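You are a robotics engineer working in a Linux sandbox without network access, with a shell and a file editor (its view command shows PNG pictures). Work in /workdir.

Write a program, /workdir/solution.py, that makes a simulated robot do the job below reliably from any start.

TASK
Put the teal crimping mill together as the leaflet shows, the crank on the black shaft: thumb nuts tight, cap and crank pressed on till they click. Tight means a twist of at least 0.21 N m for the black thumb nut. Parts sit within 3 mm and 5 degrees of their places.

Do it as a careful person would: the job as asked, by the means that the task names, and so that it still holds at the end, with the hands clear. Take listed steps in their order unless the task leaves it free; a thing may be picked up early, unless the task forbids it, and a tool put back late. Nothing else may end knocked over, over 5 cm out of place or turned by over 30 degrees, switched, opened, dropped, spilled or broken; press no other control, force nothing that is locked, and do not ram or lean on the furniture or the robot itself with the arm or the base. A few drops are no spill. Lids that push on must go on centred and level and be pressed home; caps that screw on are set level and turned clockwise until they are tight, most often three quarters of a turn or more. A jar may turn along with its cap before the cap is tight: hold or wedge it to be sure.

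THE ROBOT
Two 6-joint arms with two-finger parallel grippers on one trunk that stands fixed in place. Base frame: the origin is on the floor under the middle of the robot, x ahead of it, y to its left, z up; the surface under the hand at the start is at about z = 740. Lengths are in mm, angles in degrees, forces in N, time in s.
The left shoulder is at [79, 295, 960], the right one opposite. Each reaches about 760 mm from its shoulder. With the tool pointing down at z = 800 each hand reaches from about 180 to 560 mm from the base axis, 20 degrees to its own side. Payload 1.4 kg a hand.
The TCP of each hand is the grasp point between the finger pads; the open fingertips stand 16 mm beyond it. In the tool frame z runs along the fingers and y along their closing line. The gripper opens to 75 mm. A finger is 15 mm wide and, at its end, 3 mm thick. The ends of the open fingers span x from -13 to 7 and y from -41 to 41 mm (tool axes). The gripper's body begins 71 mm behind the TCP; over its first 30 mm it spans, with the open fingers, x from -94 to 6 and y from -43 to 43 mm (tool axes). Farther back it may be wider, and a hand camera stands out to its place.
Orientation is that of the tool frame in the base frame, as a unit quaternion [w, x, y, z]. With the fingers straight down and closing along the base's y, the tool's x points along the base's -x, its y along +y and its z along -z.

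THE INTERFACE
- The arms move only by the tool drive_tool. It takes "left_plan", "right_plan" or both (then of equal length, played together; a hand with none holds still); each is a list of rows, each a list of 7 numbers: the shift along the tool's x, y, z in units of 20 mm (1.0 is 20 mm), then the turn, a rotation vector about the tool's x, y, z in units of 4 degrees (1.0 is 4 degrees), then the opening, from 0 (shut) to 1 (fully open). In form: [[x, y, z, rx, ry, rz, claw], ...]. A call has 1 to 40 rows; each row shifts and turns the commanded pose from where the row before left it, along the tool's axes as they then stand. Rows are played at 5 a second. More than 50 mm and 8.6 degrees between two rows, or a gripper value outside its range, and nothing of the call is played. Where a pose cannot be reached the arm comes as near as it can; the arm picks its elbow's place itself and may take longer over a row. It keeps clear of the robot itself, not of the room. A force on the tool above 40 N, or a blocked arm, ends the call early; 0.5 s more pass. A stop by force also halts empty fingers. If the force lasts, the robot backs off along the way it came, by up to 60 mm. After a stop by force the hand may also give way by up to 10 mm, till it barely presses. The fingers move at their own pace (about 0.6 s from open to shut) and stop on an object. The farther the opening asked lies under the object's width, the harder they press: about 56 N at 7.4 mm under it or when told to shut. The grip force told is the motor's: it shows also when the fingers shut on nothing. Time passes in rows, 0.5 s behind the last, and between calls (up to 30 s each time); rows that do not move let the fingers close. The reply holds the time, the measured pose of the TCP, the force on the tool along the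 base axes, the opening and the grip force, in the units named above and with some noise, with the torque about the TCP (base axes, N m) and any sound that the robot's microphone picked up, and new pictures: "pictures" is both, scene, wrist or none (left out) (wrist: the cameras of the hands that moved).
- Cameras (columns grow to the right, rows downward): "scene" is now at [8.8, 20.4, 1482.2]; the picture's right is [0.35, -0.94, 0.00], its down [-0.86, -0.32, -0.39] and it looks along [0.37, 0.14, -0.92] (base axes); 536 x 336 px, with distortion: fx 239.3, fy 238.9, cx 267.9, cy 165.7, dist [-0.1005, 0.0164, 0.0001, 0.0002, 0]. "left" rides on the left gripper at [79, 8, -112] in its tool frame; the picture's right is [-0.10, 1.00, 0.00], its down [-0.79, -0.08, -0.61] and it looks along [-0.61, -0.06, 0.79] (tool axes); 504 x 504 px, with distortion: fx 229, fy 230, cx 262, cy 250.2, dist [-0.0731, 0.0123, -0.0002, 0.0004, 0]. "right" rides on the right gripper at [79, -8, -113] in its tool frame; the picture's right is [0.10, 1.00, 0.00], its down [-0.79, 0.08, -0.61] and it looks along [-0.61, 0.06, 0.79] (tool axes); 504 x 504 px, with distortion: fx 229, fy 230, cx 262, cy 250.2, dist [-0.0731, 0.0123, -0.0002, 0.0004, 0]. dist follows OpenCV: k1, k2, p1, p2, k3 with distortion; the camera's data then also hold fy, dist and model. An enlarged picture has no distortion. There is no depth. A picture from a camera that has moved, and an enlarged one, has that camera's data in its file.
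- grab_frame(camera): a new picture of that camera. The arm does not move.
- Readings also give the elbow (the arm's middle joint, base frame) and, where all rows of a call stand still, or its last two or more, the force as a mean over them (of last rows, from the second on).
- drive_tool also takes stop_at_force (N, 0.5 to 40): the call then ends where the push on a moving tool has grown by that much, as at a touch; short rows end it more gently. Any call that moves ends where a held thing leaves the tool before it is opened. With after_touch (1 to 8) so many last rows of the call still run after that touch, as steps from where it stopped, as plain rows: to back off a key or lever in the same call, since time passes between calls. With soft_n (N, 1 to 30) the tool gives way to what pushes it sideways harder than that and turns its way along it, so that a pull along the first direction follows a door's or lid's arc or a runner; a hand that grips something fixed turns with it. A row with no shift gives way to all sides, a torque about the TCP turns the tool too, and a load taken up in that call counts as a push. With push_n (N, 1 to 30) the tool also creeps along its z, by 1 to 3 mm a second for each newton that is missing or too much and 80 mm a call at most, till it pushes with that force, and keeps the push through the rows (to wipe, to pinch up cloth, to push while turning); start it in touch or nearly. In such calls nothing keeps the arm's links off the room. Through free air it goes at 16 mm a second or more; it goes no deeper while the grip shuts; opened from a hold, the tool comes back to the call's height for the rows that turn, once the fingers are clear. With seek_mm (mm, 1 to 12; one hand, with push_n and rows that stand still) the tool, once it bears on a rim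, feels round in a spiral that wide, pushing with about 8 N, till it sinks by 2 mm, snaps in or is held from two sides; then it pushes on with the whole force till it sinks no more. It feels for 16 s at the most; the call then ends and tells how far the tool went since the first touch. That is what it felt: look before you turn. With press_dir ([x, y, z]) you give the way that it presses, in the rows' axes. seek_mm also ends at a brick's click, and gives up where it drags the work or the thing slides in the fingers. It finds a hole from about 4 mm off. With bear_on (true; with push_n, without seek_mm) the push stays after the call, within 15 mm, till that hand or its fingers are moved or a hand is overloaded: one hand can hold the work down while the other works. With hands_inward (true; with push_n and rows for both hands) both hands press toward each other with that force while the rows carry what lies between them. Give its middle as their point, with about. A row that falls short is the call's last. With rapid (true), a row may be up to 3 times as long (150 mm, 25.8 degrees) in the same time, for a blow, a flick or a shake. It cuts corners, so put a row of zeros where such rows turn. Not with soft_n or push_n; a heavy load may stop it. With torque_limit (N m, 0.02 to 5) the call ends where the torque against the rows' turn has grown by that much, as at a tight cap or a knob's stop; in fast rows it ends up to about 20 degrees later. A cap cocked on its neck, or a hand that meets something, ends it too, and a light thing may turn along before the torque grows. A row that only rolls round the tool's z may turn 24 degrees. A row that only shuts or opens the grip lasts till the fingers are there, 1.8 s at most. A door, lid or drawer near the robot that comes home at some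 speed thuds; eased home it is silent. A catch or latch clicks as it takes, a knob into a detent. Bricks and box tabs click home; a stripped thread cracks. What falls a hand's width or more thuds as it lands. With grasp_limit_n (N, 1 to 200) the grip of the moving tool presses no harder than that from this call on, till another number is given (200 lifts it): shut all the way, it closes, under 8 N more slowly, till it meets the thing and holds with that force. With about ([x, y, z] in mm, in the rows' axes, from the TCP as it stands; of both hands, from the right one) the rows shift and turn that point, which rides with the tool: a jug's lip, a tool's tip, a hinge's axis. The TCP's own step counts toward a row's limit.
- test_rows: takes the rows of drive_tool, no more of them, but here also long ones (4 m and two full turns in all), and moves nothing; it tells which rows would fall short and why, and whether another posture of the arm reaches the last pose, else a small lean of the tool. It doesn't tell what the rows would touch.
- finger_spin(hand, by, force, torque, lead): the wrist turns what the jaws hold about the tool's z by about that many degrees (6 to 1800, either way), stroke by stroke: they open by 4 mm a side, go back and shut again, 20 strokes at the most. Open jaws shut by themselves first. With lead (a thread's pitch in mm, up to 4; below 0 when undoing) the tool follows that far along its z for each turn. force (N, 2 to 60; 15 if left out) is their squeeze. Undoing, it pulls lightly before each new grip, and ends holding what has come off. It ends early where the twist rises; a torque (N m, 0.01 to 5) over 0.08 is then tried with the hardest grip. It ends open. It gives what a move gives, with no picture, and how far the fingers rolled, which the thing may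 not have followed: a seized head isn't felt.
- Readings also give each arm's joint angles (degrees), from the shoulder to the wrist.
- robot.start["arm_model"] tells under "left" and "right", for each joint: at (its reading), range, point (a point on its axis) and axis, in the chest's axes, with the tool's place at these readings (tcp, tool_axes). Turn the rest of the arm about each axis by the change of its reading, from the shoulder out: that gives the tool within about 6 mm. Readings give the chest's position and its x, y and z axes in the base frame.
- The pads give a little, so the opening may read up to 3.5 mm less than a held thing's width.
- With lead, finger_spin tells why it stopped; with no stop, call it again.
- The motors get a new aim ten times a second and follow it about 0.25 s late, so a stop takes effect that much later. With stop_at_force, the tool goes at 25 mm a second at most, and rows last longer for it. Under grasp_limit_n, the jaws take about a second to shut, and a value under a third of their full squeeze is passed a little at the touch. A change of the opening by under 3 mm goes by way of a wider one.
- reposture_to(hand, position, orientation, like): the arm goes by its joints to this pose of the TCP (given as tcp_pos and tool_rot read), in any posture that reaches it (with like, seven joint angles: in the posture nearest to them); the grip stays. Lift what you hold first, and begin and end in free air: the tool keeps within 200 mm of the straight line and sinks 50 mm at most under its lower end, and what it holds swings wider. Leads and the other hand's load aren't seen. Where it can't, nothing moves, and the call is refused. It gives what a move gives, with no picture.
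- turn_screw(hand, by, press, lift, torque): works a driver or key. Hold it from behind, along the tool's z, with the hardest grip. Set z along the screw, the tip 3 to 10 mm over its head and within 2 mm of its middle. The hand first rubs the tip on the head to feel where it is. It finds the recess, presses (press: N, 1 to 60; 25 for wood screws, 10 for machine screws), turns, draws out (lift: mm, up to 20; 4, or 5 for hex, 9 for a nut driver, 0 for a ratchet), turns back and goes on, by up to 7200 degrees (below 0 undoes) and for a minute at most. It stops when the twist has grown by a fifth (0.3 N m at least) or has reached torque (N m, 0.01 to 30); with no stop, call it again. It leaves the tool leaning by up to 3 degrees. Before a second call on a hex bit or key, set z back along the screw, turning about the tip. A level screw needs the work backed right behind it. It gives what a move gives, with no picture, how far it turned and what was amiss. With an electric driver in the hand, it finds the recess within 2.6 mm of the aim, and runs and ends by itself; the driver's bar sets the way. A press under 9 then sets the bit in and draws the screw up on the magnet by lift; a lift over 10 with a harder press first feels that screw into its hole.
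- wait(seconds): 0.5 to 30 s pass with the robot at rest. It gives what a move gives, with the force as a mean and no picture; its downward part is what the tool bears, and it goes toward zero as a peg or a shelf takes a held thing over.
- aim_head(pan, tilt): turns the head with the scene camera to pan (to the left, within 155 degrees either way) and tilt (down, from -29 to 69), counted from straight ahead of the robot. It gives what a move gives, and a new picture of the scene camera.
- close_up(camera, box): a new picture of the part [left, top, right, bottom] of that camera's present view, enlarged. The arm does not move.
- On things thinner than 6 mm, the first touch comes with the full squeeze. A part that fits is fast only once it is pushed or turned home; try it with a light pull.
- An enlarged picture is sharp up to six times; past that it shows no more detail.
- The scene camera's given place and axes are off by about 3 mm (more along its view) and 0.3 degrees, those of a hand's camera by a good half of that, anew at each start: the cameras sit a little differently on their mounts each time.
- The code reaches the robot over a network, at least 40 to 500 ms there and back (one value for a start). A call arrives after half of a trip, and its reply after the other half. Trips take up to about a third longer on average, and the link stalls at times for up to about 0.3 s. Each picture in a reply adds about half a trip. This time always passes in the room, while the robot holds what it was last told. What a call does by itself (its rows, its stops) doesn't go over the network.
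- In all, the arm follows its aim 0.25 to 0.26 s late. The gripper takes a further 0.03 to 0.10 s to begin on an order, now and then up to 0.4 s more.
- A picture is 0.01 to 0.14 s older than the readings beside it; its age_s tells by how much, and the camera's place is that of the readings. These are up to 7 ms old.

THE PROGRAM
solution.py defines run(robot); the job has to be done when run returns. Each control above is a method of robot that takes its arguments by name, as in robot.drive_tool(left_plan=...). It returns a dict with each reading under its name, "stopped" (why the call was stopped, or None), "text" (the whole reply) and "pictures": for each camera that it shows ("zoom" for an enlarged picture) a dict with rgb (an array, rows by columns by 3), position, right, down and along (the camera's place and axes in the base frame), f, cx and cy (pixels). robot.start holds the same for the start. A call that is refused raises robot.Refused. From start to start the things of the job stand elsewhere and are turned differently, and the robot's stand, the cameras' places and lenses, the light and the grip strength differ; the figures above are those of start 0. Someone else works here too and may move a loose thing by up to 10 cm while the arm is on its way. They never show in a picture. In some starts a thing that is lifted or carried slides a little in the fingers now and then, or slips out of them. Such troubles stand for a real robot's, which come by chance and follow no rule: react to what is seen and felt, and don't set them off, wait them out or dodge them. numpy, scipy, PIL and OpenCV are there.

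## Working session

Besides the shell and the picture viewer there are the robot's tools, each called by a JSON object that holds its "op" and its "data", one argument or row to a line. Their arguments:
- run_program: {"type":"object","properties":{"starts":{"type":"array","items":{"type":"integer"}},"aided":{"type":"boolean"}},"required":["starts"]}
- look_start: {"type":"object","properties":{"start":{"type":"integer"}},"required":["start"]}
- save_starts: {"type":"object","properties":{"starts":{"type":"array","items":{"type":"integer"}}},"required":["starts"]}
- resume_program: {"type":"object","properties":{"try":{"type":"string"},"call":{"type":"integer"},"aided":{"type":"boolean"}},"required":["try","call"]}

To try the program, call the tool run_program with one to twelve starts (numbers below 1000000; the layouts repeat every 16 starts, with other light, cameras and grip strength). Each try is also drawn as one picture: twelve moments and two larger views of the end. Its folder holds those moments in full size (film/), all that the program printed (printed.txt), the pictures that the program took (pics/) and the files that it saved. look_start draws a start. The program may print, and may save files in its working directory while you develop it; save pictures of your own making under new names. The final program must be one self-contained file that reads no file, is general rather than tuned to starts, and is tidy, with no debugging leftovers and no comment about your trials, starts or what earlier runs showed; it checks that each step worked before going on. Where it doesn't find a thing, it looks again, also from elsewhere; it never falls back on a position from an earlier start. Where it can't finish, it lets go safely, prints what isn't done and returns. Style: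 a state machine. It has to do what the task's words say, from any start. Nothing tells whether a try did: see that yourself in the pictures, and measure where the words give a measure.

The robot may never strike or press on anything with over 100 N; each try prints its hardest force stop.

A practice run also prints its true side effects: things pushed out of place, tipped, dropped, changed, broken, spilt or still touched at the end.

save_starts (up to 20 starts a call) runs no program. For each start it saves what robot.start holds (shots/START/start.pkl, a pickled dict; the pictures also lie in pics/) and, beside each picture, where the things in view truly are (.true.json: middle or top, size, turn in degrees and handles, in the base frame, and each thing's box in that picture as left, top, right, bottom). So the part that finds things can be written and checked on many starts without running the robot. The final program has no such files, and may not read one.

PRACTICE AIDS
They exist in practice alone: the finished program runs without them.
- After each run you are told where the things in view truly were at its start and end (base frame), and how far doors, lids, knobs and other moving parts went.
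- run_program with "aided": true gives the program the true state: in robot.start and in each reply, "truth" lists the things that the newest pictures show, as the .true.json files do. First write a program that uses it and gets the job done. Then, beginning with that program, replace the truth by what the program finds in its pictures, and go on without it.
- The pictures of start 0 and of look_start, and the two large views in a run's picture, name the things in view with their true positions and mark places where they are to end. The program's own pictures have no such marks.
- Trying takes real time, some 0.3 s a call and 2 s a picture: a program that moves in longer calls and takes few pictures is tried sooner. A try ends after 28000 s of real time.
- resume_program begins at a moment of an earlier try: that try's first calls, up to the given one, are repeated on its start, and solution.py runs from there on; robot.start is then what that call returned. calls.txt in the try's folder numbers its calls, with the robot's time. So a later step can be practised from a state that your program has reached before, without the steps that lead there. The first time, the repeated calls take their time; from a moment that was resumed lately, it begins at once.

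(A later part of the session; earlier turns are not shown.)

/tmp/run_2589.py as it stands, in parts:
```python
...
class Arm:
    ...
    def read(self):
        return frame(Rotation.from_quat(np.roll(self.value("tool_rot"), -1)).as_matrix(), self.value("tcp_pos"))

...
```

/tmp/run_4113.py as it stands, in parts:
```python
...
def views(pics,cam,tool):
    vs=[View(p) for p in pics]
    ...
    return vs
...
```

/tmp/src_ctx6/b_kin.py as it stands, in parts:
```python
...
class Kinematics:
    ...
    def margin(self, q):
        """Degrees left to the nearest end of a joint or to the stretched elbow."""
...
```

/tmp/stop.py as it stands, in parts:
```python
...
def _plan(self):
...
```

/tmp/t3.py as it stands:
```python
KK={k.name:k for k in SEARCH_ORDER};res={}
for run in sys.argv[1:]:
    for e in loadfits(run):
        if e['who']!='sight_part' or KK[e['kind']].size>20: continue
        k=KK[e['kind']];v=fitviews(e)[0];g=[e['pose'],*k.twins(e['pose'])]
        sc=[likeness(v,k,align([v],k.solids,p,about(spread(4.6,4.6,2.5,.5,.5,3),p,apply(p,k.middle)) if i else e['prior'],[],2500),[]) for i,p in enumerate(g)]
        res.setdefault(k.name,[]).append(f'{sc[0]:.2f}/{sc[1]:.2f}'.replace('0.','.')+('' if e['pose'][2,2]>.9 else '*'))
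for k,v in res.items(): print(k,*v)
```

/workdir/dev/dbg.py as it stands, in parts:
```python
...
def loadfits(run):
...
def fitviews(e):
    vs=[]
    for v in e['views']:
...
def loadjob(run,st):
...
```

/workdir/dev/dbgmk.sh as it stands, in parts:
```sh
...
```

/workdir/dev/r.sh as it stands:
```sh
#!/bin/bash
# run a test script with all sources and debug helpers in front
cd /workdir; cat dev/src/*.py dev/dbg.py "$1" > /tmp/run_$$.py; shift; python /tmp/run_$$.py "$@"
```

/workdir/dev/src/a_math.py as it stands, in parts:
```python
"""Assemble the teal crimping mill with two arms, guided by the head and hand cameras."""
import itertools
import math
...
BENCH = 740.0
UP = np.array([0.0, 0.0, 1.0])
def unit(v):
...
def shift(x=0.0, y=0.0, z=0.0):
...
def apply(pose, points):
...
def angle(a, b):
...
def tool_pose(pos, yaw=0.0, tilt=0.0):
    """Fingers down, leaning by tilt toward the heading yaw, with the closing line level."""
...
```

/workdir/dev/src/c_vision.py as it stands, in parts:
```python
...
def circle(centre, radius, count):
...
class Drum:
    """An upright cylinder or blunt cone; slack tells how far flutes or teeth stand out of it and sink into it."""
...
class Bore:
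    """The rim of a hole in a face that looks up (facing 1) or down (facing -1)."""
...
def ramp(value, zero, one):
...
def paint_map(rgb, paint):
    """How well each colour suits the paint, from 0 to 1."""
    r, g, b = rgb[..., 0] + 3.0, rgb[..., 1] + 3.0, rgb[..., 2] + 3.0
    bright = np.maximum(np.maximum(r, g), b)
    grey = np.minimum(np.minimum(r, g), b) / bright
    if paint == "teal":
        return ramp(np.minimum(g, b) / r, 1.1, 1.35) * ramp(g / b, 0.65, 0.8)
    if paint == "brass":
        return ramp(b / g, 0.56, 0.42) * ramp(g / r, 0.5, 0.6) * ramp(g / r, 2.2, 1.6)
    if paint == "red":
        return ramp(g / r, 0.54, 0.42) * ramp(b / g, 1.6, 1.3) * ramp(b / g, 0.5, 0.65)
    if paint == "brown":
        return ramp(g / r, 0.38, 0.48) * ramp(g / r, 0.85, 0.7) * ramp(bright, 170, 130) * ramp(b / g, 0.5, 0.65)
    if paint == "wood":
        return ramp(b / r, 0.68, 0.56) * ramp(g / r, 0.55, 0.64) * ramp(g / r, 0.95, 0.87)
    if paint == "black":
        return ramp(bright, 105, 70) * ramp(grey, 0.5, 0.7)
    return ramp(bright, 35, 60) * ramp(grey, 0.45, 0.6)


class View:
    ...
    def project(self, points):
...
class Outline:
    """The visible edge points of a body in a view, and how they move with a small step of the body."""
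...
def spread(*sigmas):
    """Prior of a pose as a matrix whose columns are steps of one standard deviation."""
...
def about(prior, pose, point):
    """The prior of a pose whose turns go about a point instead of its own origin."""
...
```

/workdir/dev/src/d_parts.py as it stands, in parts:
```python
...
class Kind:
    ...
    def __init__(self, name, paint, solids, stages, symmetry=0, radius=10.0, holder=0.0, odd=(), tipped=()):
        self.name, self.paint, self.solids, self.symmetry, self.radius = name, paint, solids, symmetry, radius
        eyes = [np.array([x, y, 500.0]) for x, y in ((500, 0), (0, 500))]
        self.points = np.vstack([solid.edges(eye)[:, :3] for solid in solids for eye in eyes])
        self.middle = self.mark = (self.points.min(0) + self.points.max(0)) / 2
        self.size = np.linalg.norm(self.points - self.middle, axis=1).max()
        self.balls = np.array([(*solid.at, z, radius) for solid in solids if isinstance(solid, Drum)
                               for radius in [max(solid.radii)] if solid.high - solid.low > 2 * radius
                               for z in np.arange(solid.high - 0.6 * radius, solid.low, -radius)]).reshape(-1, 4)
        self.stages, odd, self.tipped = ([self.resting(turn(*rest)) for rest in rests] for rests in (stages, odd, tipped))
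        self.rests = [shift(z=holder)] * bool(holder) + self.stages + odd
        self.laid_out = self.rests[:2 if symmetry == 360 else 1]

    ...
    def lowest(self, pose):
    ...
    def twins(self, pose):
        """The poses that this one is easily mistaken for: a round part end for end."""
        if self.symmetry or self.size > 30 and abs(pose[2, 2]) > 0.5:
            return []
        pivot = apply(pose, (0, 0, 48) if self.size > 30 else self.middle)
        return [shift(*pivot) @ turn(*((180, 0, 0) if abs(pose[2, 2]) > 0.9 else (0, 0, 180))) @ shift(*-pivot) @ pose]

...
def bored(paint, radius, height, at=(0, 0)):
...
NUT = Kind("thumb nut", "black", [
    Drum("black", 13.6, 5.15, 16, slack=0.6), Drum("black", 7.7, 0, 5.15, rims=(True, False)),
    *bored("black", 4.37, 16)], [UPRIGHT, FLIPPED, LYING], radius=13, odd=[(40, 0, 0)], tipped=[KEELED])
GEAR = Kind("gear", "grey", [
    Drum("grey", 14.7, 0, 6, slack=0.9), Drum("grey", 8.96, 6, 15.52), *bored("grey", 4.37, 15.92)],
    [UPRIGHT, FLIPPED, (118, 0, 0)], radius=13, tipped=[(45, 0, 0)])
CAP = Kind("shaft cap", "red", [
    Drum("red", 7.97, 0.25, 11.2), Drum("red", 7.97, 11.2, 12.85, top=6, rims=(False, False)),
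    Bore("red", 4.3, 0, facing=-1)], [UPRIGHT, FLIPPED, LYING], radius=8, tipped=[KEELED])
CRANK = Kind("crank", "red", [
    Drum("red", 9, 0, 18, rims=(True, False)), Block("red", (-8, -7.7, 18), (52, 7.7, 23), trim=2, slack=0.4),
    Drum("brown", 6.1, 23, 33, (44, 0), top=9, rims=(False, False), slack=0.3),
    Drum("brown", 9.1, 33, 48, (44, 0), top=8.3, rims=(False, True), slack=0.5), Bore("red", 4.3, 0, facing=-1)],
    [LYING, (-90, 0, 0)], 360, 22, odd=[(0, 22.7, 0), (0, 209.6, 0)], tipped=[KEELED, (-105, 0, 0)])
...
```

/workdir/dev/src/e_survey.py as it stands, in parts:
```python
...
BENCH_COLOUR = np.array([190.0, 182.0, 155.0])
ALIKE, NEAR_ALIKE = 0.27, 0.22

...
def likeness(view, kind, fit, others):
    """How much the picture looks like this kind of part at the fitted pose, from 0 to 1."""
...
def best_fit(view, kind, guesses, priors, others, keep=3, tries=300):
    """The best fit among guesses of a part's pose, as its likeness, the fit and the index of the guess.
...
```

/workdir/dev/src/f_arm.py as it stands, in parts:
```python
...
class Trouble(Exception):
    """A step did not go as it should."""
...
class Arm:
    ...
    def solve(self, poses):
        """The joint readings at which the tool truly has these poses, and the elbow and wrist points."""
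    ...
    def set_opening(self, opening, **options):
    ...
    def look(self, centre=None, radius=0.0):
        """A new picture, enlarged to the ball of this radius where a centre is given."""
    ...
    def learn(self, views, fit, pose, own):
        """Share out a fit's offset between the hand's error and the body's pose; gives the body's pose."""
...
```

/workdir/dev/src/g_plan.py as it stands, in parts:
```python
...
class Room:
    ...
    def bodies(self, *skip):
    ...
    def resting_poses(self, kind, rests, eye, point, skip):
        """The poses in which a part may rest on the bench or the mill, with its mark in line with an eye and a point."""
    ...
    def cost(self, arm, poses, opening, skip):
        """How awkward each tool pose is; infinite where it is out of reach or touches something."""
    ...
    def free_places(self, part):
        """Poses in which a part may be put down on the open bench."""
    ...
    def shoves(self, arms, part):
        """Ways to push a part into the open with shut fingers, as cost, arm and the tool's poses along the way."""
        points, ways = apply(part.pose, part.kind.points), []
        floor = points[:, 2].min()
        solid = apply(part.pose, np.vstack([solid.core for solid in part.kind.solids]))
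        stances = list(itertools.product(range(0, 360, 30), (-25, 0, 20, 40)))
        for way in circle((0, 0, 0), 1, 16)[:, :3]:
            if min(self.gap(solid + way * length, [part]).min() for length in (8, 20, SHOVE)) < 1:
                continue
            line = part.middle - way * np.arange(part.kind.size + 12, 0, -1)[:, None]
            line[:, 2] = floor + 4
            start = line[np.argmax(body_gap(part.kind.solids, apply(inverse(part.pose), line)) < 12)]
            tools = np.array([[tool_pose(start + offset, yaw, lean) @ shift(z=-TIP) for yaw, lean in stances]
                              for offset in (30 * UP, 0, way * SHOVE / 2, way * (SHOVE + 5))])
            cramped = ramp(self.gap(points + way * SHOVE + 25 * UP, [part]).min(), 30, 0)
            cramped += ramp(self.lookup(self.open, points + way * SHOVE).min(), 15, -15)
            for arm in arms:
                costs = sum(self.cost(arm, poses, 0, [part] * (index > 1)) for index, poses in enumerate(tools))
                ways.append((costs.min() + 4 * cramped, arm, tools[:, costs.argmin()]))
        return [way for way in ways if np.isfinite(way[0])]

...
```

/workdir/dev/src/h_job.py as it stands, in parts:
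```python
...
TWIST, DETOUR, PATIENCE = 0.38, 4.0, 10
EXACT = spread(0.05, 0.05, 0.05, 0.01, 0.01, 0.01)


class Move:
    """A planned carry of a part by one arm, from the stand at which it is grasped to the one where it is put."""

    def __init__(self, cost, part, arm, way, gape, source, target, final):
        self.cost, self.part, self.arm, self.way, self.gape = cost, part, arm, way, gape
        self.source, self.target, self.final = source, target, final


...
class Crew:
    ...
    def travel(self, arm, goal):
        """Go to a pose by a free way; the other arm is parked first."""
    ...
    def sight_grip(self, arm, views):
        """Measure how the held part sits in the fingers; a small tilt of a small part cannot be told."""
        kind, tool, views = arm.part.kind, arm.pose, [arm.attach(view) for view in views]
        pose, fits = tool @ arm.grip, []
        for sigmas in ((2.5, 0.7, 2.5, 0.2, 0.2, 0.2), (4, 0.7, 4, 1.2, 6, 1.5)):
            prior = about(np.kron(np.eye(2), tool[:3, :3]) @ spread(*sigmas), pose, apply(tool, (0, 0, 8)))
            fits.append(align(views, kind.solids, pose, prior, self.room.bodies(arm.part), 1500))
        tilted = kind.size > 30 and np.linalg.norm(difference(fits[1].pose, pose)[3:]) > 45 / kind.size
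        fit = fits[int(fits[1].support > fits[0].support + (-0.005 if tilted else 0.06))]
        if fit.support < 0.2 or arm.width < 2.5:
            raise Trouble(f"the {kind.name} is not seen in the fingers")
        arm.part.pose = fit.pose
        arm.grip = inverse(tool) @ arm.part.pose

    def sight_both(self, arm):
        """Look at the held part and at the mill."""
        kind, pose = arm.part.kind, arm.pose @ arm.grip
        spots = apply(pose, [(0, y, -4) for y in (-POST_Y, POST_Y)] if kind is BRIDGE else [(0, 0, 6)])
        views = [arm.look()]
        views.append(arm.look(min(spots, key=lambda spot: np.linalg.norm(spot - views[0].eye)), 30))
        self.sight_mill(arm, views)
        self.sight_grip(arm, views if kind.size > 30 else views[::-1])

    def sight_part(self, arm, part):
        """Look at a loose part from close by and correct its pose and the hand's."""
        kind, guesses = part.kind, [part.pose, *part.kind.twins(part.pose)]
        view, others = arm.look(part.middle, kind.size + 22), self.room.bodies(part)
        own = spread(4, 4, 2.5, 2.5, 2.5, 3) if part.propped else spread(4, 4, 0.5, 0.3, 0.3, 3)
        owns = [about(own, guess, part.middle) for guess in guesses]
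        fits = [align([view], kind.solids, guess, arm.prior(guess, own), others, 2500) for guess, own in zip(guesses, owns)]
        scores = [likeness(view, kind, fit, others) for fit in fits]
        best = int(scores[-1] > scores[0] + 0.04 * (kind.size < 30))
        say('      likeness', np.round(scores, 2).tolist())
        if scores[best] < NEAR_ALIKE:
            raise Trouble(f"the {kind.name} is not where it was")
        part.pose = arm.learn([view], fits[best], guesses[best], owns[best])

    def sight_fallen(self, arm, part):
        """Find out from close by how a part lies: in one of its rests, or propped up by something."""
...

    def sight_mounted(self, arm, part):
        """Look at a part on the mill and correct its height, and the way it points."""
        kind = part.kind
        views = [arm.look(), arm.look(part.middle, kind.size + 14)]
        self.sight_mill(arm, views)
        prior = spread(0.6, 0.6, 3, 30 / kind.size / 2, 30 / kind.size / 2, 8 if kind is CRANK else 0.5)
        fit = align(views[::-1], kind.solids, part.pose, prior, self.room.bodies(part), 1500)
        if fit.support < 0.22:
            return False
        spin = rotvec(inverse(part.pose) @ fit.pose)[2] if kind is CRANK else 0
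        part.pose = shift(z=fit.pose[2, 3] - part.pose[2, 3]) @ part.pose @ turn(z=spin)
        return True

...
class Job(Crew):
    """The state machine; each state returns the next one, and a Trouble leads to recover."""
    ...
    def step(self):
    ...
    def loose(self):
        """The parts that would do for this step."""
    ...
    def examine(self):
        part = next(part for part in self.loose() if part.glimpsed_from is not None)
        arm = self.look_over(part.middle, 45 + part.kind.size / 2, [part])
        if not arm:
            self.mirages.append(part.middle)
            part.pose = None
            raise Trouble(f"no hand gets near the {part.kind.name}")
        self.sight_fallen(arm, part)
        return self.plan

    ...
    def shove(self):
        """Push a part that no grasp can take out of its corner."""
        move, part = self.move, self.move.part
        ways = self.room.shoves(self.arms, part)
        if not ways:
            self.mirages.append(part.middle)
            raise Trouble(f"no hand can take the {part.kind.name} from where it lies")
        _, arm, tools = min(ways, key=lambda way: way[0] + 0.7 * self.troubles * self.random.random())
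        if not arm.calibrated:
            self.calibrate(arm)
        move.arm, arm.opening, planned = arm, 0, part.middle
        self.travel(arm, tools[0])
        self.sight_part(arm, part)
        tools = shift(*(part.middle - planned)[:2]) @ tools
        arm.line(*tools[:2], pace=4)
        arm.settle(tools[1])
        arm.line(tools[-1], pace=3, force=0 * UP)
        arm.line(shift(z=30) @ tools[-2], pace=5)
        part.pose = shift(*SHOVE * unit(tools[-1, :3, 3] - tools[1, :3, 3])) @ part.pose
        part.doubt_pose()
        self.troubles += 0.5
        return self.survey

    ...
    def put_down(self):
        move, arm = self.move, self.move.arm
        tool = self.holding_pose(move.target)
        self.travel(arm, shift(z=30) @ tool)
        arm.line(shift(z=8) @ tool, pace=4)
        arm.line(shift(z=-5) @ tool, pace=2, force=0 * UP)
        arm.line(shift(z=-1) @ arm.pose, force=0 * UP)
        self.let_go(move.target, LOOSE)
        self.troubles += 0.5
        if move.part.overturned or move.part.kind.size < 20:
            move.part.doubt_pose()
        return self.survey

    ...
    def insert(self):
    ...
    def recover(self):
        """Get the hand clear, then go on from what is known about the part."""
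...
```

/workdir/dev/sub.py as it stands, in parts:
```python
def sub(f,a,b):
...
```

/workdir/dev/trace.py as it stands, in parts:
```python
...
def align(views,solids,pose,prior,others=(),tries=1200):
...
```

```bash
cd /workdir; cat > /tmp/e.py <<'E'
import sys,re;sys.path.insert(0,'dev')
from sub import sub
s=open('dev/src/h_job.py').read()
a=s.index('    def sight_part(self, arm, part):');b=s.index('    def sight_mounted(self, arm, part):')
s=s[:a]+'''    def known_matches(self, arm, view, part):
        """Matches of a part that lies as it is believed to, or end for end."""
        kind, others = part.kind, self.room.bodies(part)
        own = spread(4, 4, 2.5, 2.5, 2.5, 3) if part.propped else spread(4, 4, 0.5, 0.3, 0.3, 3)
        for index, guess in enumerate([part.pose, *kind.twins(part.pose)]):
            prior = about(own, guess, part.middle)
            fit = align([view], kind.solids, guess, arm.prior(guess, prior), others, 2500)
            yield Match(likeness(view, kind, fit, others), 0.04 * index * kind.small, fit, guess, prior, part.propped)

    def fallen_matches(self, arm, view, part, eye, handicap):
        """Matches of a part that was seen from this eye: in one of its rests, or propped up by something."""
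        kind, toward, wide = part.kind, unit(eye - part.middle), 3 + part.kind.size / 10
        rests = self.room.resting_poses(kind, kind.rests, eye, apply(part.pose, kind.mark), [part])
        for propped, own in ((False, spread(wide, wide, 0.5, 0.3, 0.3, 9)),
                             (True, np.c_[spread(wide, wide, 2, 7, 7, 9), np.r_[9 * toward, 0, 0, 0]])):
            guesses = [shift(*8 * propped * toward) @ rest for rest in rests]
            priors = [about(own, guess, apply(guess, kind.middle)) for guess in guesses]
            score, fit, index = best_fit(view, kind, guesses, list(map(arm.prior, guesses, priors)),
                                         self.room.bodies(part), 4, 900)
            if fit:
                yield Match(score, handicap + propped * max(0.06 - 0.015 * self.troubles, -0.02),
                            fit, guesses[index], priors[index], propped)

    def sight_part(self, arm, part):
        """Look at a loose part from close by and correct its pose and the hand's."""
        kind, glimpsed = part.kind, part.glimpsed_from is not None
        view = arm.look(part.middle, kind.size + (38 if glimpsed else 22))
        if glimpsed:
            matches = list(self.fallen_matches(arm, view, part, part.glimpsed_from, 0))
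        else:
            matches = list(self.known_matches(arm, view, part))
            if kind.small and 0.15 < max(match.likeness for match in matches) < PLAINLY_ALIKE:
                matches += self.fallen_matches(arm, view, part, view.eye, 0.08)
        say('      likeness', *[f'{m.likeness:.2f}/{angle(m.fit.pose[:3, 2], UP):.0f}' for m in matches])
        best = max(matches, key=lambda match: match.likeness - match.handicap, default=None)
        if best is None or best.likeness < NEAR_ALIKE:
            if glimpsed:
                self.mirages.append(part.middle)
                part.pose = None
            raise Trouble(f"the {kind.name} is not where it seemed to be")
        pose = arm.learn([view], best.fit, best.guess, best.prior)
        part.pose = shift(z=best.propped * max(0, BENCH - kind.lowest(pose))) @ pose
        part.propped, part.glimpsed_from = best.propped, None

'''+s[b:]
s=s.replace('self.sight_fallen(arm, part)','self.sight_part(arm, part)')
s=s.replace('''class Move:
''','''Match = collections.namedtuple("Match", "likeness handicap fit guess prior propped")


class Move:
''').replace('EXACT = spread(0.05, 0.05, 0.05, 0.01, 0.01, 0.01)\n\n\nMatch','EXACT = spread(0.05, 0.05, 0.05, 0.01, 0.01, 0.01)\nMatch')
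s=s.replace('move.part.kind.size < 20','move.part.kind.small').replace('kind.size > 30 and np','not kind.small and np').replace('views if kind.size > 30 else views[::-1]','views[::-1] if kind.small else views')
open('dev/src/h_job.py','w').write(s)
sub('a_math.py','import itertools','import collections\nimport itertools')
sub('e_survey.py','ALIKE, NEAR_ALIKE = 0.27, 0.22','ALIKE, NEAR_ALIKE, PLAINLY_ALIKE = 0.27, 0.22, 0.43')
sub('d_parts.py','''        self.balls = ''','''        self.small = bool(self.size < 25)
        self.balls = ''')
sub('d_parts.py','if self.symmetry or self.size > 30 and abs(pose[2, 2]) > 0.5:','if self.symmetry or not self.small and abs(pose[2, 2]) > 0.5:')
sub('d_parts.py','(0, 0, 48) if self.size > 30 else self.middle','self.middle if self.small else (0, 0, 48)')
sub('g_plan.py','''                ways.append((costs.min()''','''                costs += 1.5 * (tools[0, :, :3, 0] @ way < -0.3)
                ways.append((costs.min()''')
E
python /tmp/e.py; cat > dev/t_examine.py <<'E'
import re
def say(*a): print(*a,end=' ')
for run in sys.argv[1:]:
    F=loadfits('runs/'+run);sts=sorted(glob.glob(f'runs/{run}/st/*'),key=lambda f:int(os.path.basename(f).split('_')[0]));last=None
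    for f in sts:
        n=int(os.path.basename(f).split('_')[0])
        if 'examine' not in f: continue
        e=next((e for e in F if e['who']=='best_fit' and n<int(e['id'].split('_')[0])<n+13),None)
        if e is None: continue
        k=int(e['id'].split('_')[0])
        if not os.path.exists(f'runs/{run}/st/{k}_plan.pkl'): continue
        j0=loadjob('runs/'+run,f'{n}_examine');job=loadjob('runs/'+run,f'{k}_plan')
        i=next(i for i,p in enumerate(j0.room.parts) if p in j0.loose() and p.glimpsed_from is not None);p=job.room.parts[i]
        if last is not None and np.linalg.norm(last-j0.room.parts[i].middle)<3: continue
        last=j0.room.parts[i].middle
        p.pose,p.glimpsed_from=j0.room.parts[i].pose,j0.room.parts[i].glimpsed_from;v=fitviews(e)[0]
        arm=min(job.arms,key=lambda a:np.linalg.norm(a.read[:3,3]-v.eye));type(arm).angles=property(lambda s:s.kin.solve(s.read)[0]);arm.error=j0.arms[job.arms.index(arm)].error;arm.doubt=j0.arms[job.arms.index(arm)].doubt
        if not j0.arms[job.arms.index(arm)].calibrated: continue
        arm.look=lambda *a:v;t=min([t for t in e['truth'] if p.kind.name in t['name']],key=lambda t:np.linalg.norm(t['centre']-p.middle),default=None)
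        print(run[-1],n,p.kind.name[:6],end=' ');t0=time.time()
        try: job.sight_part(arm,p)
        except Trouble: print('X',end=' ')
        print('truth',t and t['tilt'],f'{time.time()-t0:.0f}s')
E
sed -n 41,60p dev/dbg.py; export OMP_NUM_THREADS=1 OPENBLAS_NUM_THREADS=1; (dev/r.sh dev/t_examine.py 032_start3 032_start0 > /tmp/a.txt 2>&1 & dev/r.sh dev/t_examine.py 032_start2 032_start1 > /tmp/b.txt 2>&1; wait); cat /tmp/a.txt /tmp/b.txt | sed 's/      likeness//' | tail -40
```

```text
class FakeRobot:
    def __init__(s,n): s.start=pickle.load(open(f'/workdir/shots/{n%16}/start.pkl','rb'))
KINDS=[MILL,*SEARCH_ORDER]
def loadjob(run,st):
    link=Link(FakeRobot(int(run.split('start')[1])))
    class U(pickle.Unpickler):
        def persistent_load(s,i): return link if i[0]=='link' else KINDS[i[1]] if i[0]=='kind' else STEPS[i[1]]
        def find_class(s,m,n): return globals()[n] if m=='dbgmod' else super().find_class(m,n)
    job=U(open(f'/workdir/runs/{run}/st/{st}.pkl','rb')).load();job.ways={k:grasps(k) for k in SEARCH_ORDER}
    Arm.angles=property(lambda s:s.kin.solve(s.read)[0]);return job
Traceback (most recent call last):
  File "/tmp/run_5127.py", line 2295, in <module>
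    F=loadfits('runs/'+run);sts=sorted(glob.glob(f'runs/{run}/st/*'),key=lambda f:int(os.path.basename(f).split('_')[0]));last=None
                                ~~~~~~^^^^^^^^^^^^^^^^^^^^^^^^^^^^^^^^^^^^^^^^^^^^^^^^^^^^^^^^^^^^^^^^^^^^^^^^^^^^^^^^^^^
  File "/tmp/run_5127.py", line 2295, in <lambda>
    F=loadfits('runs/'+run);sts=sorted(glob.glob(f'runs/{run}/st/*'),key=lambda f:int(os.path.basename(f).split('_')[0]));last=None
                                                                                      ^^
NameError: name 'os' is not defined. Did you forget to import 'os'?
Traceback (most recent call last):
  File "/tmp/run_5128.py", line 2295, in <module>
    F=loadfits('runs/'+run);sts=sorted(glob.glob(f'runs/{run}/st/*'),key=lambda f:int(os.path.basename(f).split('_')[0]));last=None
                                ~~~~~~^^^^^^^^^^^^^^^^^^^^^^^^^^^^^^^^^^^^^^^^^^^^^^^^^^^^^^^^^^^^^^^^^^^^^^^^^^^^^^^^^^^
  File "/tmp/run_5128.py", line 2295, in <lambda>
    F=loadfits('runs/'+run);sts=sorted(glob.glob(f'runs/{run}/st/*'),key=lambda f:int(os.path.basename(f).split('_')[0]));last=None
                                                                                      ^^
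NameError: name 'os' is not defined. Did you forget to import 'os'?
```

```bash
cd /workdir; sed -i '1s/.*/import re,os/' dev/t_examine.py; export OMP_NUM_THREADS=1 OPENBLAS_NUM_THREADS=1; (dev/r.sh dev/t_examine.py 032_start3 032_start0 > /tmp/a.txt 2>&1 & dev/r.sh dev/t_examine.py 032_start2 032_start1 > /tmp/b.txt 2>&1; wait); cat /tmp/a.txt /tmp/b.txt | sed 's/      likeness//' | tail -40 | cut -c1-150
```

```text
Traceback (most recent call last):
  File "/tmp/run_5152.py", line 2303, in <module>
    j0=loadjob('runs/'+run,f'{n}_examine');job=loadjob('runs/'+run,f'{k}_plan')
  File "/tmp/run_5152.py", line 2290, in loadjob
    job=U(open(f'/workdir/runs/{run}/st/{st}.pkl','rb')).load();job.ways={k:grasps(k) for k in SEARCH_ORDER}
          ~~~~^^^^^^^^^^^^^^^^^^^^^^^^^^^^^^^^^^^^^^^^^
FileNotFoundError: [Errno 2] No such file or directory: '/workdir/runs/runs/032_start3/st/40_examine.pkl'
Traceback (most recent call last):
  File "/tmp/run_5153.py", line 2303, in <module>
    j0=loadjob('runs/'+run,f'{n}_examine');job=loadjob('runs/'+run,f'{k}_plan')
  File "/tmp/run_5153.py", line 2290, in loadjob
    job=U(open(f'/workdir/runs/{run}/st/{st}.pkl','rb')).load();job.ways={k:grasps(k) for k in SEARCH_ORDER}
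          ~~~~^^^^^^^^^^^^^^^^^^^^^^^^^^^^^^^^^^^^^^^^^
FileNotFoundError: [Errno 2] No such file or directory: '/workdir/runs/runs/032_start2/st/39_examine.pkl'
```

```bash
cd /workdir; sed -i "s#loadjob('runs/'+run#loadjob(run#g" dev/t_examine.py; export OMP_NUM_THREADS=1 OPENBLAS_NUM_THREADS=1; (dev/r.sh dev/t_examine.py 032_start3 032_start0 > /tmp/a.txt 2>&1 & dev/r.sh dev/t_examine.py 032_start2 032_start1 > /tmp/b.txt 2>&1; wait); cat /tmp/a.txt /tmp/b.txt | sed 's/      likeness//' | tail -40 | cut -c1-150
```

```text
3 40 brass   0.68/0 0.68/1 truth 0 4s
3 109 brass   0.65/179 0.60/176 truth 180 4s
3 119 brass   0.67/180 0.67/180 truth 180 4s
3 213 silver  0.37/89 0.37/90 truth 90 3s
3 283 black   0.42/0 0.28/7 truth 0 3s
3 625 black   0.27/90 0.31/15 truth 95 3s
3 739 bridge  0.62/0 0.66/4 truth 176 3s
3 761 bridge  0.64/1 0.67/6 truth 176 3s
3 860 thumb   0.57/89 0.57/90 truth 90 5s
3 925 thumb   0.46/1 0.43/3 truth 180 5s
3 953 thumb   0.56/0 0.58/3 truth 0 4s
3 1021 gear  0.19/117 0.13/167 X truth 0 3s
3 1109 gear  0.40/118 0.32/125 truth 0 3s
3 1121 gear  0.20/118 0.50/121 truth 0 3s
3 1133 gear  0.18/117 0.59/100 truth 0 3s
0 40 brass   0.63/0 0.63/1 truth 0 4s
0 102 brass   0.69/179 0.69/180 truth 180 3s
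0 144 brass   0.68/180 0.69/176 truth 180 3s
2 39 brass   0.65/0 0.65/2 truth 0 4s
2 107 brass   0.67/0 0.67/1 truth 0 4s
2 200 silver  0.41/90 0.38/86 truth 90 4s
2 268 black   0.43/1 0.44/0 truth 0 3s
2 355 bridge  0.52/2 0.66/11 truth 11 3s
2 434 thumb   0.58/0 0.57/1 truth 0 5s
2 494 thumb   0.42/0 0.40/24 truth 180 5s
2 559 gear  0.52/0 0.53/5 truth 0 3s
2 727 shaft   0.62/0 0.63/0 truth 0 2s
2 774 crank  0.59/90 0.59/91 truth 90 7s
1 44 brass   0.68/1 0.68/1 truth 0 4s
1 110 brass   0.72/1 0.68/7 truth 0 4s
1 151 silver  0.40/89 0.40/89 truth 90 3s
1 183 silver  0.23/91 0.29/76 truth 108 3s
```

```bash
cd /workdir; cat > /tmp/t5.py <<'E'
ims=[]
for run,n in (('032_start3',925),('032_start2',494),('032_start3',953)):
    F=loadfits('runs/'+run)
    for who in ('best_fit','sight_part'):
        e=next(e for e in F if e['who']==who and n<int(e['id'].split('_')[0]));v=fitviews(e)[0]
        mid=apply(e['fit'],NUT.middle);res=[]
        for rest in NUT.rests[:2]:
            g=shift(*(mid-apply(rest,NUT.middle)))@rest;f=align([v],NUT.solids,g,about(spread(4,4,3,.5,.5,1),g,mid),[],2500);res.append(f)
            print(run,who,round(rest[2,2]),f'{likeness(v,NUT,f,[]):.2f} sup {f.support:.2f}',end='; ')
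        u=v.project(mid).astype(int);r=int(22*v.focal[0]/np.linalg.norm(mid-v.eye))
        im=np.clip(v.rgb[:,:,::-1]*2.2,0,255).astype(np.uint8).copy()
        for p in Outline(v,NUT.solids,res[1].pose,[]).pixels: cv2.circle(im,tuple(np.int32(p*16)),10,(255,0,255),-1,cv2.LINE_AA,4)
        ims.append(cv2.resize(im[max(0,u[1]-r):u[1]+r,max(0,u[0]-r):u[0]+r],(300,300),interpolation=cv2.INTER_CUBIC))
    print()
cv2.imwrite('/tmp/m.png',np.vstack([np.hstack(ims[0::2]),np.hstack(ims[1::2])]))
E
dev/r.sh /tmp/t5.py
```

```text
032_start3 best_fit 1 0.47 sup 0.46; 032_start3 best_fit -1 0.44 sup 0.58; 032_start3 sight_part 1 0.41 sup 0.60; 032_start3 sight_part -1 0.38 sup 0.76; 
032_start2 best_fit 1 0.44 sup 0.46; 032_start2 best_fit -1 0.38 sup 0.62; 032_start2 sight_part 1 0.29 sup 0.40; 032_start2 sight_part -1 0.34 sup 0.54; 
032_start3 best_fit 1 0.58 sup 0.57; 032_start3 best_fit -1 0.31 sup 0.29; 032_start3 sight_part 1 0.57 sup 0.56; 032_start3 sight_part -1 0.27 sup 0.21; 
```

View /tmp/m.png

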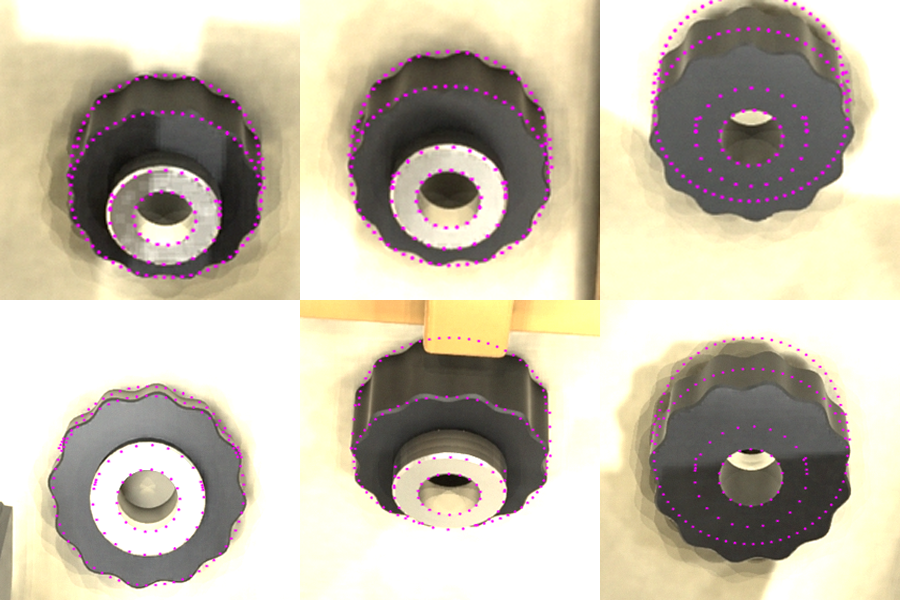

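```bash
cd /workdir; cat > /tmp/e.py <<'E'
import sys,re;sys.path.insert(0,'dev')
from sub import sub
sub('d_parts.py','''Drum("black", 7.7, 0, 5.15, rims=(True, False)),
    *bored("black", 4.37, 16)]''','''Drum("colourless", 7.7, 0, 5.15, rims=(True, False)),
    Bore("black", 4.37, 16), Bore("grey", 4.37, 0, facing=-1)]''')
sub('c_vision.py','''    return ramp(bright, 35, 60) * ramp(grey, 0.45, 0.6)''','''    return ramp(grey, 0.45, 0.6) * (ramp(bright, 35, 60) if paint == "grey" else 1)''')
E
python /tmp/e.py; dev/r.sh /tmp/t5.py; export OMP_NUM_THREADS=1 OPENBLAS_NUM_THREADS=1; dev/r.sh /tmp/t3.py runs/031_start{32,36,39,40,41} 2>&1 | grep nut
```

```text
032_start3 best_fit 1 0.49 sup 0.46; 032_start3 best_fit -1 0.57 sup 0.58; 032_start3 sight_part 1 0.50 sup 0.60; 032_start3 sight_part -1 0.63 sup 0.76; 
032_start2 best_fit 1 0.46 sup 0.46; 032_start2 best_fit -1 0.58 sup 0.62; 032_start2 sight_part 1 0.29 sup 0.40; 032_start2 sight_part -1 0.51 sup 0.54; 
032_start3 best_fit 1 0.59 sup 0.57; 032_start3 best_fit -1 0.29 sup 0.29; 032_start3 sight_part 1 0.59 sup 0.56; 032_start3 sight_part -1 0.24 sup 0.21; 
thumb nut .58/.29 .56/.25 .56/.25 .25/.56* .24/.19* .57/.28 .57/.28 .28/.57* .21/.25* .57/.27 .56/.28 .28/.56* .25/.27* .02/.03 .62/.27 .61/.28 .01/.02 .58/.26 .55/.29 .61/.27 .57/.37 .59/.28 .35/.20 .37/.24
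```

```bash
cd /workdir; cat > dev/exp_tumble.py <<'E'

PATIENCE=6
def setup(job):
    rng=np.random.default_rng(int(abs(job.arms[0].lens['position'][0]*1000+job.arms[1].lens['f']*77))%100003)
    count={};over=set();carry0=Job.carry;plan0=Job.plan
    def plan(self):
        if any(p.pose is not None and p.glimpsed_from is None and p.overturned for p in self.loose()): over.add(self.step.name)
        return plan0(self)
    def carry(self):
        n=self.step.name;k=self.step.kind;arm=self.move.arm
        if (k.small and 'left' in n or k is CRANK) and n not in over and count.get(n,0)<3:
            count[n]=count.get(n,0)+1
            spot=min((p[:3,3] for p in self.room.free_places(arm.part)),key=lambda s:np.linalg.norm(s[:2]-arm.pose[:2,3]))
            best=None
            for yaw in range(0,360,30):
                for lean in (-60,-30,0,45,85):
                    tool=tool_pose((*spot[:2],BENCH+95+rng.uniform(0,25)),yaw,lean)
                    if np.isfinite(self.room.cost(arm,tool[None],40,[arm.part])[0]) and arm.kin.margin(arm.solve(tool)[0])>12:
                        c=(tool@arm.grip)[2,2]+.2*rng.random()
                        if best is None or c<best[0]: best=(c,tool)
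            if best:
                self.travel(arm,best[1]);say('  DROP',k.name,apply(arm.pose@arm.grip,k.middle),round(best[0],1))
                arm.set_opening(arm.width+20);arm.set_opening(0);self.troubles=-1;raise Trouble('dropped on purpose')
        return carry0(self)
    Job.carry=carry;Job.plan=plan
    def screw(self): return self.finish
    Job.screw=screw
    give0=Job.give_up
    def give_up(self):
        if self.step.kind in (NUT,GEAR,CAP):
            say('  !! SKIPPED');self.recover();k=self.step.kind;self.todo=[s for s in self.todo if s.kind is not k];self.troubles=0;self.move=None
            self.room.parts[:]=[p for p in self.room.parts if p.mounted or p.kind is not k];return self.run(self.survey)
        return give0(self)
    Job.give_up=give_up
E
dev/dbgmk.sh - dev/exp_tumble.py; cp -r dev/src /tmp/src_ctx8a
```

```text
(no output)
```

{"op": "run_program", "data": {
  "starts": [4,5,6,7],
  "aided": true
}}

```text
start 4: the program ran to its end; ended at 2148 s after 1082 calls; force stops 0; side effects: none; picture: runs/033_start4/film.png
truly, at the start (base frame, mm): brass bush middle [263.0, 20.0, 749.0], turned -176.0 degrees; silver shafted roller middle [355.0, -73.0, 754.0], turned 3.0 degrees; nylon gear middle [457.0, -165.0, 748.0], turned -80.0 degrees; brass bush middle [308.0, -23.0, 749.0], turned -25.0 degrees; black shafted roller middle [535.0, 270.0, 808.0], turned -96.0 degrees; nylon gear middle [300.0, -134.0, 748.0], turned 145.0 degrees; bridge bar middle [488.0, -277.0, 762.0], turned -87.0 degrees; black thumb nut middle [392.0, 199.0, 748.0], turned 70.0 degrees; black thumb nut middle [513.0, -59.0, 748.0], turned -1.0 degrees; red shaft cap middle [349.0, 34.0, 746.0], turned -51.0 degrees;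 red crank middle [258.0, -244.0, 749.0], turned -46.0 degrees; parts board middle [461.0, -278.0, 752.0], turned -87.0 degrees; large petal middle [304.0, -460.0, 767.0], turned 0.0 degrees; large petal middle [434.0, -460.0, 767.0], turned 0.0 degrees; large petal middle [304.0, -530.0, 767.0], turned 0.0 degrees; large petal middle [434.0, -530.0, 767.0], turned 0.0 degrees
truly, at the end (base frame, mm): silver shafted roller middle [428.0, 5.0, 804.0], turned 127.0 degrees; nylon gear middle [428.0, 5.0, 843.0], turned -27.0 degrees; brass bush middle [428.0, -25.0, 757.0], turned -38.0 degrees; black shafted roller middle [428.0, -25.0, 808.0], turned -96.0 degrees; nylon gear middle [428.0, -24.0, 843.0], turned -32.0 degrees; bridge bar middle [428.0, -9.0, 831.0], turned 90.0 degrees; black thumb nut middle [428.0, 54.0, 850.0], turned -71.0 degrees; black thumb nut middle [428.0, -74.0, 850.0], turned -20.0 degrees; red shaft cap middle [428.0, 5.0, 858.0], turned -74.0 degrees; red crank middle [428.0, -46.0, 877.0], turned -89.0 degrees; large petal middle [304.0, -530.0, 767.0], turned 0.0 degrees; large petal middle [304.0, -460.0, 767.0], turned 0.0 degrees; large petal middle [304.0, -600.0, 767.0], turned 0.0 degrees; name plate middle [298.0, 465.0, 769.0], turned -90.0 degrees; petal drying bar middle [273.0, -565.0, 750.0], turned -90.0 degrees; slotted block middle [298.0, 465.0, 749.0], turned -90.0 degrees
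Trouble: dropped on purpose.
Trouble: dropped on purpose.
Trouble: dropped on purpose.
Trouble: the thumb nut is not where it seemed to be.
Trouble: dropped on purpose.
Trouble: dropped on purpose.
Trouble: dropped on purpose.
Trouble: dropped on purpose.
Trouble: dropped on purpose.
Trouble: dropped on purpose.
Trouble: dropped on purpose.
Trouble: dropped on purpose.
Trouble: something holds up the right hand.
Trouble: the right hand was stopped: out of reach.
The mill is put together.

start 5: the program ran to its end; ended at 2314 s after 1176 calls; force stops 0; side effects: rib nut0 on the floor; picture: runs/033_start5/film.png
truly, at the start (base frame, mm): brass bush middle [563.0, 157.0, 749.0], turned -81.0 degrees; silver shafted roller middle [361.0, 64.0, 754.0], turned -107.0 degrees; nylon gear middle [615.0, 91.0, 748.0], turned -6.0 degrees; brass bush middle [579.0, 404.0, 749.0], turned -40.0 degrees; black shafted roller middle [487.0, 290.0, 808.0], turned -58.0 degrees; nylon gear middle [387.0, 167.0, 748.0], turned 36.0 degrees; bridge bar middle [492.0, -149.0, 762.0], turned -79.0 degrees; black thumb nut middle [342.0, -2.0, 748.0], turned -5.0 degrees; black thumb nut middle [574.0, -48.0, 748.0], turned 118.0 degrees; red shaft cap middle [378.0, 118.0, 746.0], turned 86.0 degrees; red crank middle [330.0, -70.0, 749.0], turned -124.0 degrees; parts board middle [466.0, -154.0, 752.0], turned -79.0 degrees; roller block middle [506.0, 260.0, 753.0], turned -58.0 degrees; large petal middle [354.0, -360.0, 767.0], turned 0.0 degrees; large petal middle [354.0, -430.0, 767.0], turned 0.0 degrees; large petal middle [484.0, -360.0, 767.0], turned 0.0 degrees
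truly, at the end (base frame, mm): silver shafted roller middle [478.0, 105.0, 804.0], turned 91.0 degrees; nylon gear middle [478.0, 104.0, 843.0], turned 51.0 degrees; black shafted roller middle [478.0, 75.0, 808.0], turned -104.0 degrees; nylon gear middle [479.0, 75.0, 843.0], turned 52.0 degrees; bridge bar middle [478.0, 90.0, 831.0], turned 90.0 degrees; black thumb nut middle [478.0, 154.0, 850.0], turned 157.0 degrees; red shaft cap middle [478.0, 105.0, 858.0], turned 135.0 degrees; red crank middle [478.0, 54.0, 877.0], turned -91.0 degrees; large petal middle [354.0, -570.0, 767.0], turned 0.0 degrees; large petal middle [354.0, -500.0, 767.0], turned 0.0 degrees; name plate middle [348.0, 565.0, 769.0], turned -90.0 degrees; large petal middle [354.0, -430.0, 767.0], turned 0.0 degrees; petal drying bar middle [323.0, -465.0, 750.0], turned -90.0 degrees; slotted block middle [348.0, 565.0, 749.0], turned -90.0 degrees; large petal middle [354.0, -360.0, 767.0], turned 0.0 degrees; pink crepe daisy middle [463.0, 510.0, 781.0], turned -90.0 degrees
Trouble: dropped on purpose.
Trouble: dropped on purpose.
Trouble: the left hand was stopped: stopped in row 18 (left hand): the held thing left the tool; the commanded pose is now the measured one.
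Trouble: dropped on purpose.
Trouble: something holds up the left hand.
Trouble: dropped on purpose.
Trouble: dropped on purpose.
Trouble: no hand can take the thumb nut from where it lies.
Trouble: the thumb nut is not where it seemed to be.
Trouble: the thumb nut is not where it seemed to be.
Trouble: the thumb nut is not where it seemed to be.
Trouble: no hand can take the thumb nut from where it lies.
Trouble: the thumb nut is not where it seemed to be.
Trouble: the left hand was stopped: stopped in row 18 (left hand): the held thing left the tool; the commanded pose is now the measured one.
Trouble: dropped on purpose.
Trouble: the left hand was stopped: out of reach.
Trouble: the left hand was stopped: out of reach.
Trouble: dropped on purpose.
The mill is put together.

start 6: the program ran to its end; ended at 2781 s after 1345 calls; force stops 0; side effects: rib nut1 on the floor; picture: runs/033_start6/film.png
truly, at the start (base frame, mm): brass bush middle [300.0, 289.0, 749.0], turned 157.0 degrees; silver shafted roller middle [250.0, 111.0, 754.0], turned 111.0 degrees; nylon gear middle [274.0, -46.0, 748.0], turned 4.0 degrees; brass bush middle [188.0, 243.0, 749.0], turned -119.0 degrees; black shafted roller middle [376.0, 232.0, 808.0], turned -83.0 degrees; nylon gear middle [211.0, -269.0, 748.0], turned -134.0 degrees; bridge bar middle [450.0, -290.0, 762.0], turned -51.0 degrees; black thumb nut middle [512.0, -41.0, 748.0], turned 1.0 degrees; black thumb nut middle [307.0, 11.0, 748.0], turned -146.0 degrees; red shaft cap middle [489.0, 46.0, 746.0], turned 51.0 degrees; red crank middle [261.0, -143.0, 749.0], turned 81.0 degrees; large petal middle [254.0, -510.0, 767.0], turned 0.0 degrees; large petal middle [254.0, -580.0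, 767.0], turned 0.0 degrees; large petal middle [384.0, -510.0, 767.0], turned 0.0 degrees; roller block middle [380.0, 197.0, 753.0], turned -83.0 degrees; large petal middle [384.0, -580.0, 767.0], turned 0.0 degrees
truly, at the end (base frame, mm): silver shafted roller middle [378.0, -45.0, 804.0], turned 52.0 degrees; nylon gear middle [378.0, -76.0, 843.0], turned -18.0 degrees; black shafted roller middle [378.0, -76.0, 808.0], turned -87.0 degrees; nylon gear middle [378.0, -46.0, 843.0], turned -51.0 degrees; bridge bar middle [378.0, -61.0, 831.0], turned 90.0 degrees; black thumb nut middle [378.0, 4.0, 850.0], turned -59.0 degrees; red shaft cap middle [378.0, -45.0, 858.0], turned -160.0 degrees; red crank middle [427.0, 94.0, 749.0], turned 3.0 degrees; large petal middle [254.0, -510.0, 767.0], turned 0.0 degrees; large petal middle [254.0, -580.0, 767.0], turned 0.0 degrees; large petal middle [254.0, -650.0, 767.0], turned 0.0 degrees; name plate middle [248.0, 415.0, 769.0], turned -90.0 degrees; dry foam block middle [270.0, 637.0, 766.0], turned -88.0 degrees; petal drying bar middle [223.0, -615.0, 750.0], turned -90.0 degrees; slotted block middle [248.0, 415.0, 749.0], turned -90.0 degrees; large petal middle [384.0, -510.0, 767.0], turned 0.0 degrees
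Trouble: dropped on purpose.
Trouble: dropped on purpose.
Trouble: dropped on purpose.
Trouble: the left hand was stopped: stopped in row 10 (left hand): the held thing left the tool; the commanded pose is now the measured one.
Trouble: the fingers missed the brass bush.
Trouble: the left hand was stopped: stopped in row 18 (left hand): the held thing left the tool; the commanded pose is now the measured one.
Trouble: the bridge bar is not seen in the fingers.
Trouble: dropped on purpose.
Trouble: the thumb nut is not where it seemed to be.
Trouble: dropped on purpose.
Trouble: dropped on purpose.
Trouble: no hand can take the thumb nut from where it lies.
Trouble: something holds up the left hand.
Trouble: something holds up the left hand.
Trouble: something holds up the left hand.
Trouble: something holds up the left hand.
Trouble: the thumb nut is not where it seemed to be.
Trouble: something holds up the left hand.
Trouble: dropped on purpose.
Trouble: the gear is not where it seemed to be.
Trouble: dropped on purpose.
Trouble: something holds up the right hand.
Trouble: dropped on purpose.
Trouble: the crank is not seen in the fingers.
Trouble: dropped on purpose.
Trouble: dropped on purpose.
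Trouble: something holds up the left hand.
Trouble: something holds up the left hand.
Trouble: something holds up the left hand.
Trouble: something holds up the left hand.
Trouble: something holds up the left hand.
Trouble: something holds up the left hand.
Trouble: something holds up the left hand.
Not done: crank (right)

start 7: the program ran to its end; ended at 2952 s after 1311 calls; force stops 0; side effects: none; picture: runs/033_start7/film.png
truly, at the start (base frame, mm): brass bush middle [460.0, 100.0, 749.0], turned 116.0 degrees; silver shafted roller middle [267.0, 37.0, 754.0], turned -170.0 degrees; nylon gear middle [509.0, -62.0, 748.0], turned -54.0 degrees; brass bush middle [249.0, 198.0, 749.0], turned -69.0 degrees; black shafted roller middle [410.0, 241.0, 808.0], turned -68.0 degrees; nylon gear middle [306.0, -205.0, 748.0], turned -17.0 degrees; bridge bar middle [477.0, -234.0, 762.0], turned -81.0 degrees; black thumb nut middle [206.0, -7.0, 748.0], turned 47.0 degrees; black thumb nut middle [447.0, -51.0, 748.0], turned -40.0 degrees; red shaft cap middle [332.0, -121.0, 746.0], turned -114.0 degrees; red crank middle [249.0, -85.0, 749.0], turned 48.0 degrees; parts board middle [451.0, -238.0, 752.0], turned -81.0 degrees; roller block middle [423.0, 208.0, 753.0], turned -68.0 degrees; pink crepe daisy middle [363.0, 410.0, 781.0], turned -90.0 degrees; large petal middle [254.0, -460.0, 767.0], turned 0.0 degrees; large petal middle [384.0, -460.0, 767.0], turned 0.0 degrees
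truly, at the end (base frame, mm): silver shafted roller middle [378.0, 5.0, 804.0], turned 111.0 degrees; nylon gear middle [378.0, 5.0, 843.0], turned -136.0 degrees; black shafted roller middle [378.0, -25.0, 808.0], turned -72.0 degrees; nylon gear middle [259.0, -162.0, 751.0], turned -72.0 degrees; bridge bar middle [378.0, -10.0, 831.0], turned 90.0 degrees; black thumb nut middle [378.0, 54.0, 850.0], turned 64.0 degrees; black thumb nut middle [378.0, -74.0, 850.0], turned 107.0 degrees; red shaft cap middle [378.0, 5.0, 858.0], turned -83.0 degrees; red crank middle [388.0, 203.0, 765.0], turned -97.0 degrees; large petal middle [254.0, -530.0, 767.0], turned 0.0 degrees; large petal middle [254.0, -600.0, 767.0], turned 0.0 degrees; name plate middle [248.0, 465.0, 769.0], turned -90.0 degrees; large petal middle [254.0, -460.0, 767.0], turned 0.0 degrees; petal drying bar middle [223.0, -565.0, 750.0], turned -90.0 degrees; large petal middle [254.0, -670.0, 767.0], turned 0.0 degrees; slotted block middle [248.0, 465.0, 749.0], turned -90.0 degrees
Trouble: dropped on purpose.
Trouble: dropped on purpose.
Trouble: dropped on purpose.
Trouble: dropped on purpose.
Trouble: the left hand was stopped: stopped in row 23 (left hand): the held thing left the tool; the commanded pose is now the measured one.
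Trouble: dropped on purpose.
Trouble: the right arm does not reach there.
Trouble: something holds up the right hand.
Trouble: the right arm does not reach there.
Trouble: something holds up the right hand.
Trouble: dropped on purpose.
Trouble: the shaft cap is not where it seemed to be.
Trouble: the shaft cap is not where it seemed to be.
Trouble: dropped on purpose.
Trouble: dropped on purpose.
Trouble: dropped on purpose.
Trouble: a crank is not found.
Trouble: a crank is not found.
Trouble: a crank is not found.
Trouble: a crank is not found.
Trouble: a crank is not found.
Trouble: a crank is not found.
Trouble: a crank is not found.
Not done: crank (right)
```

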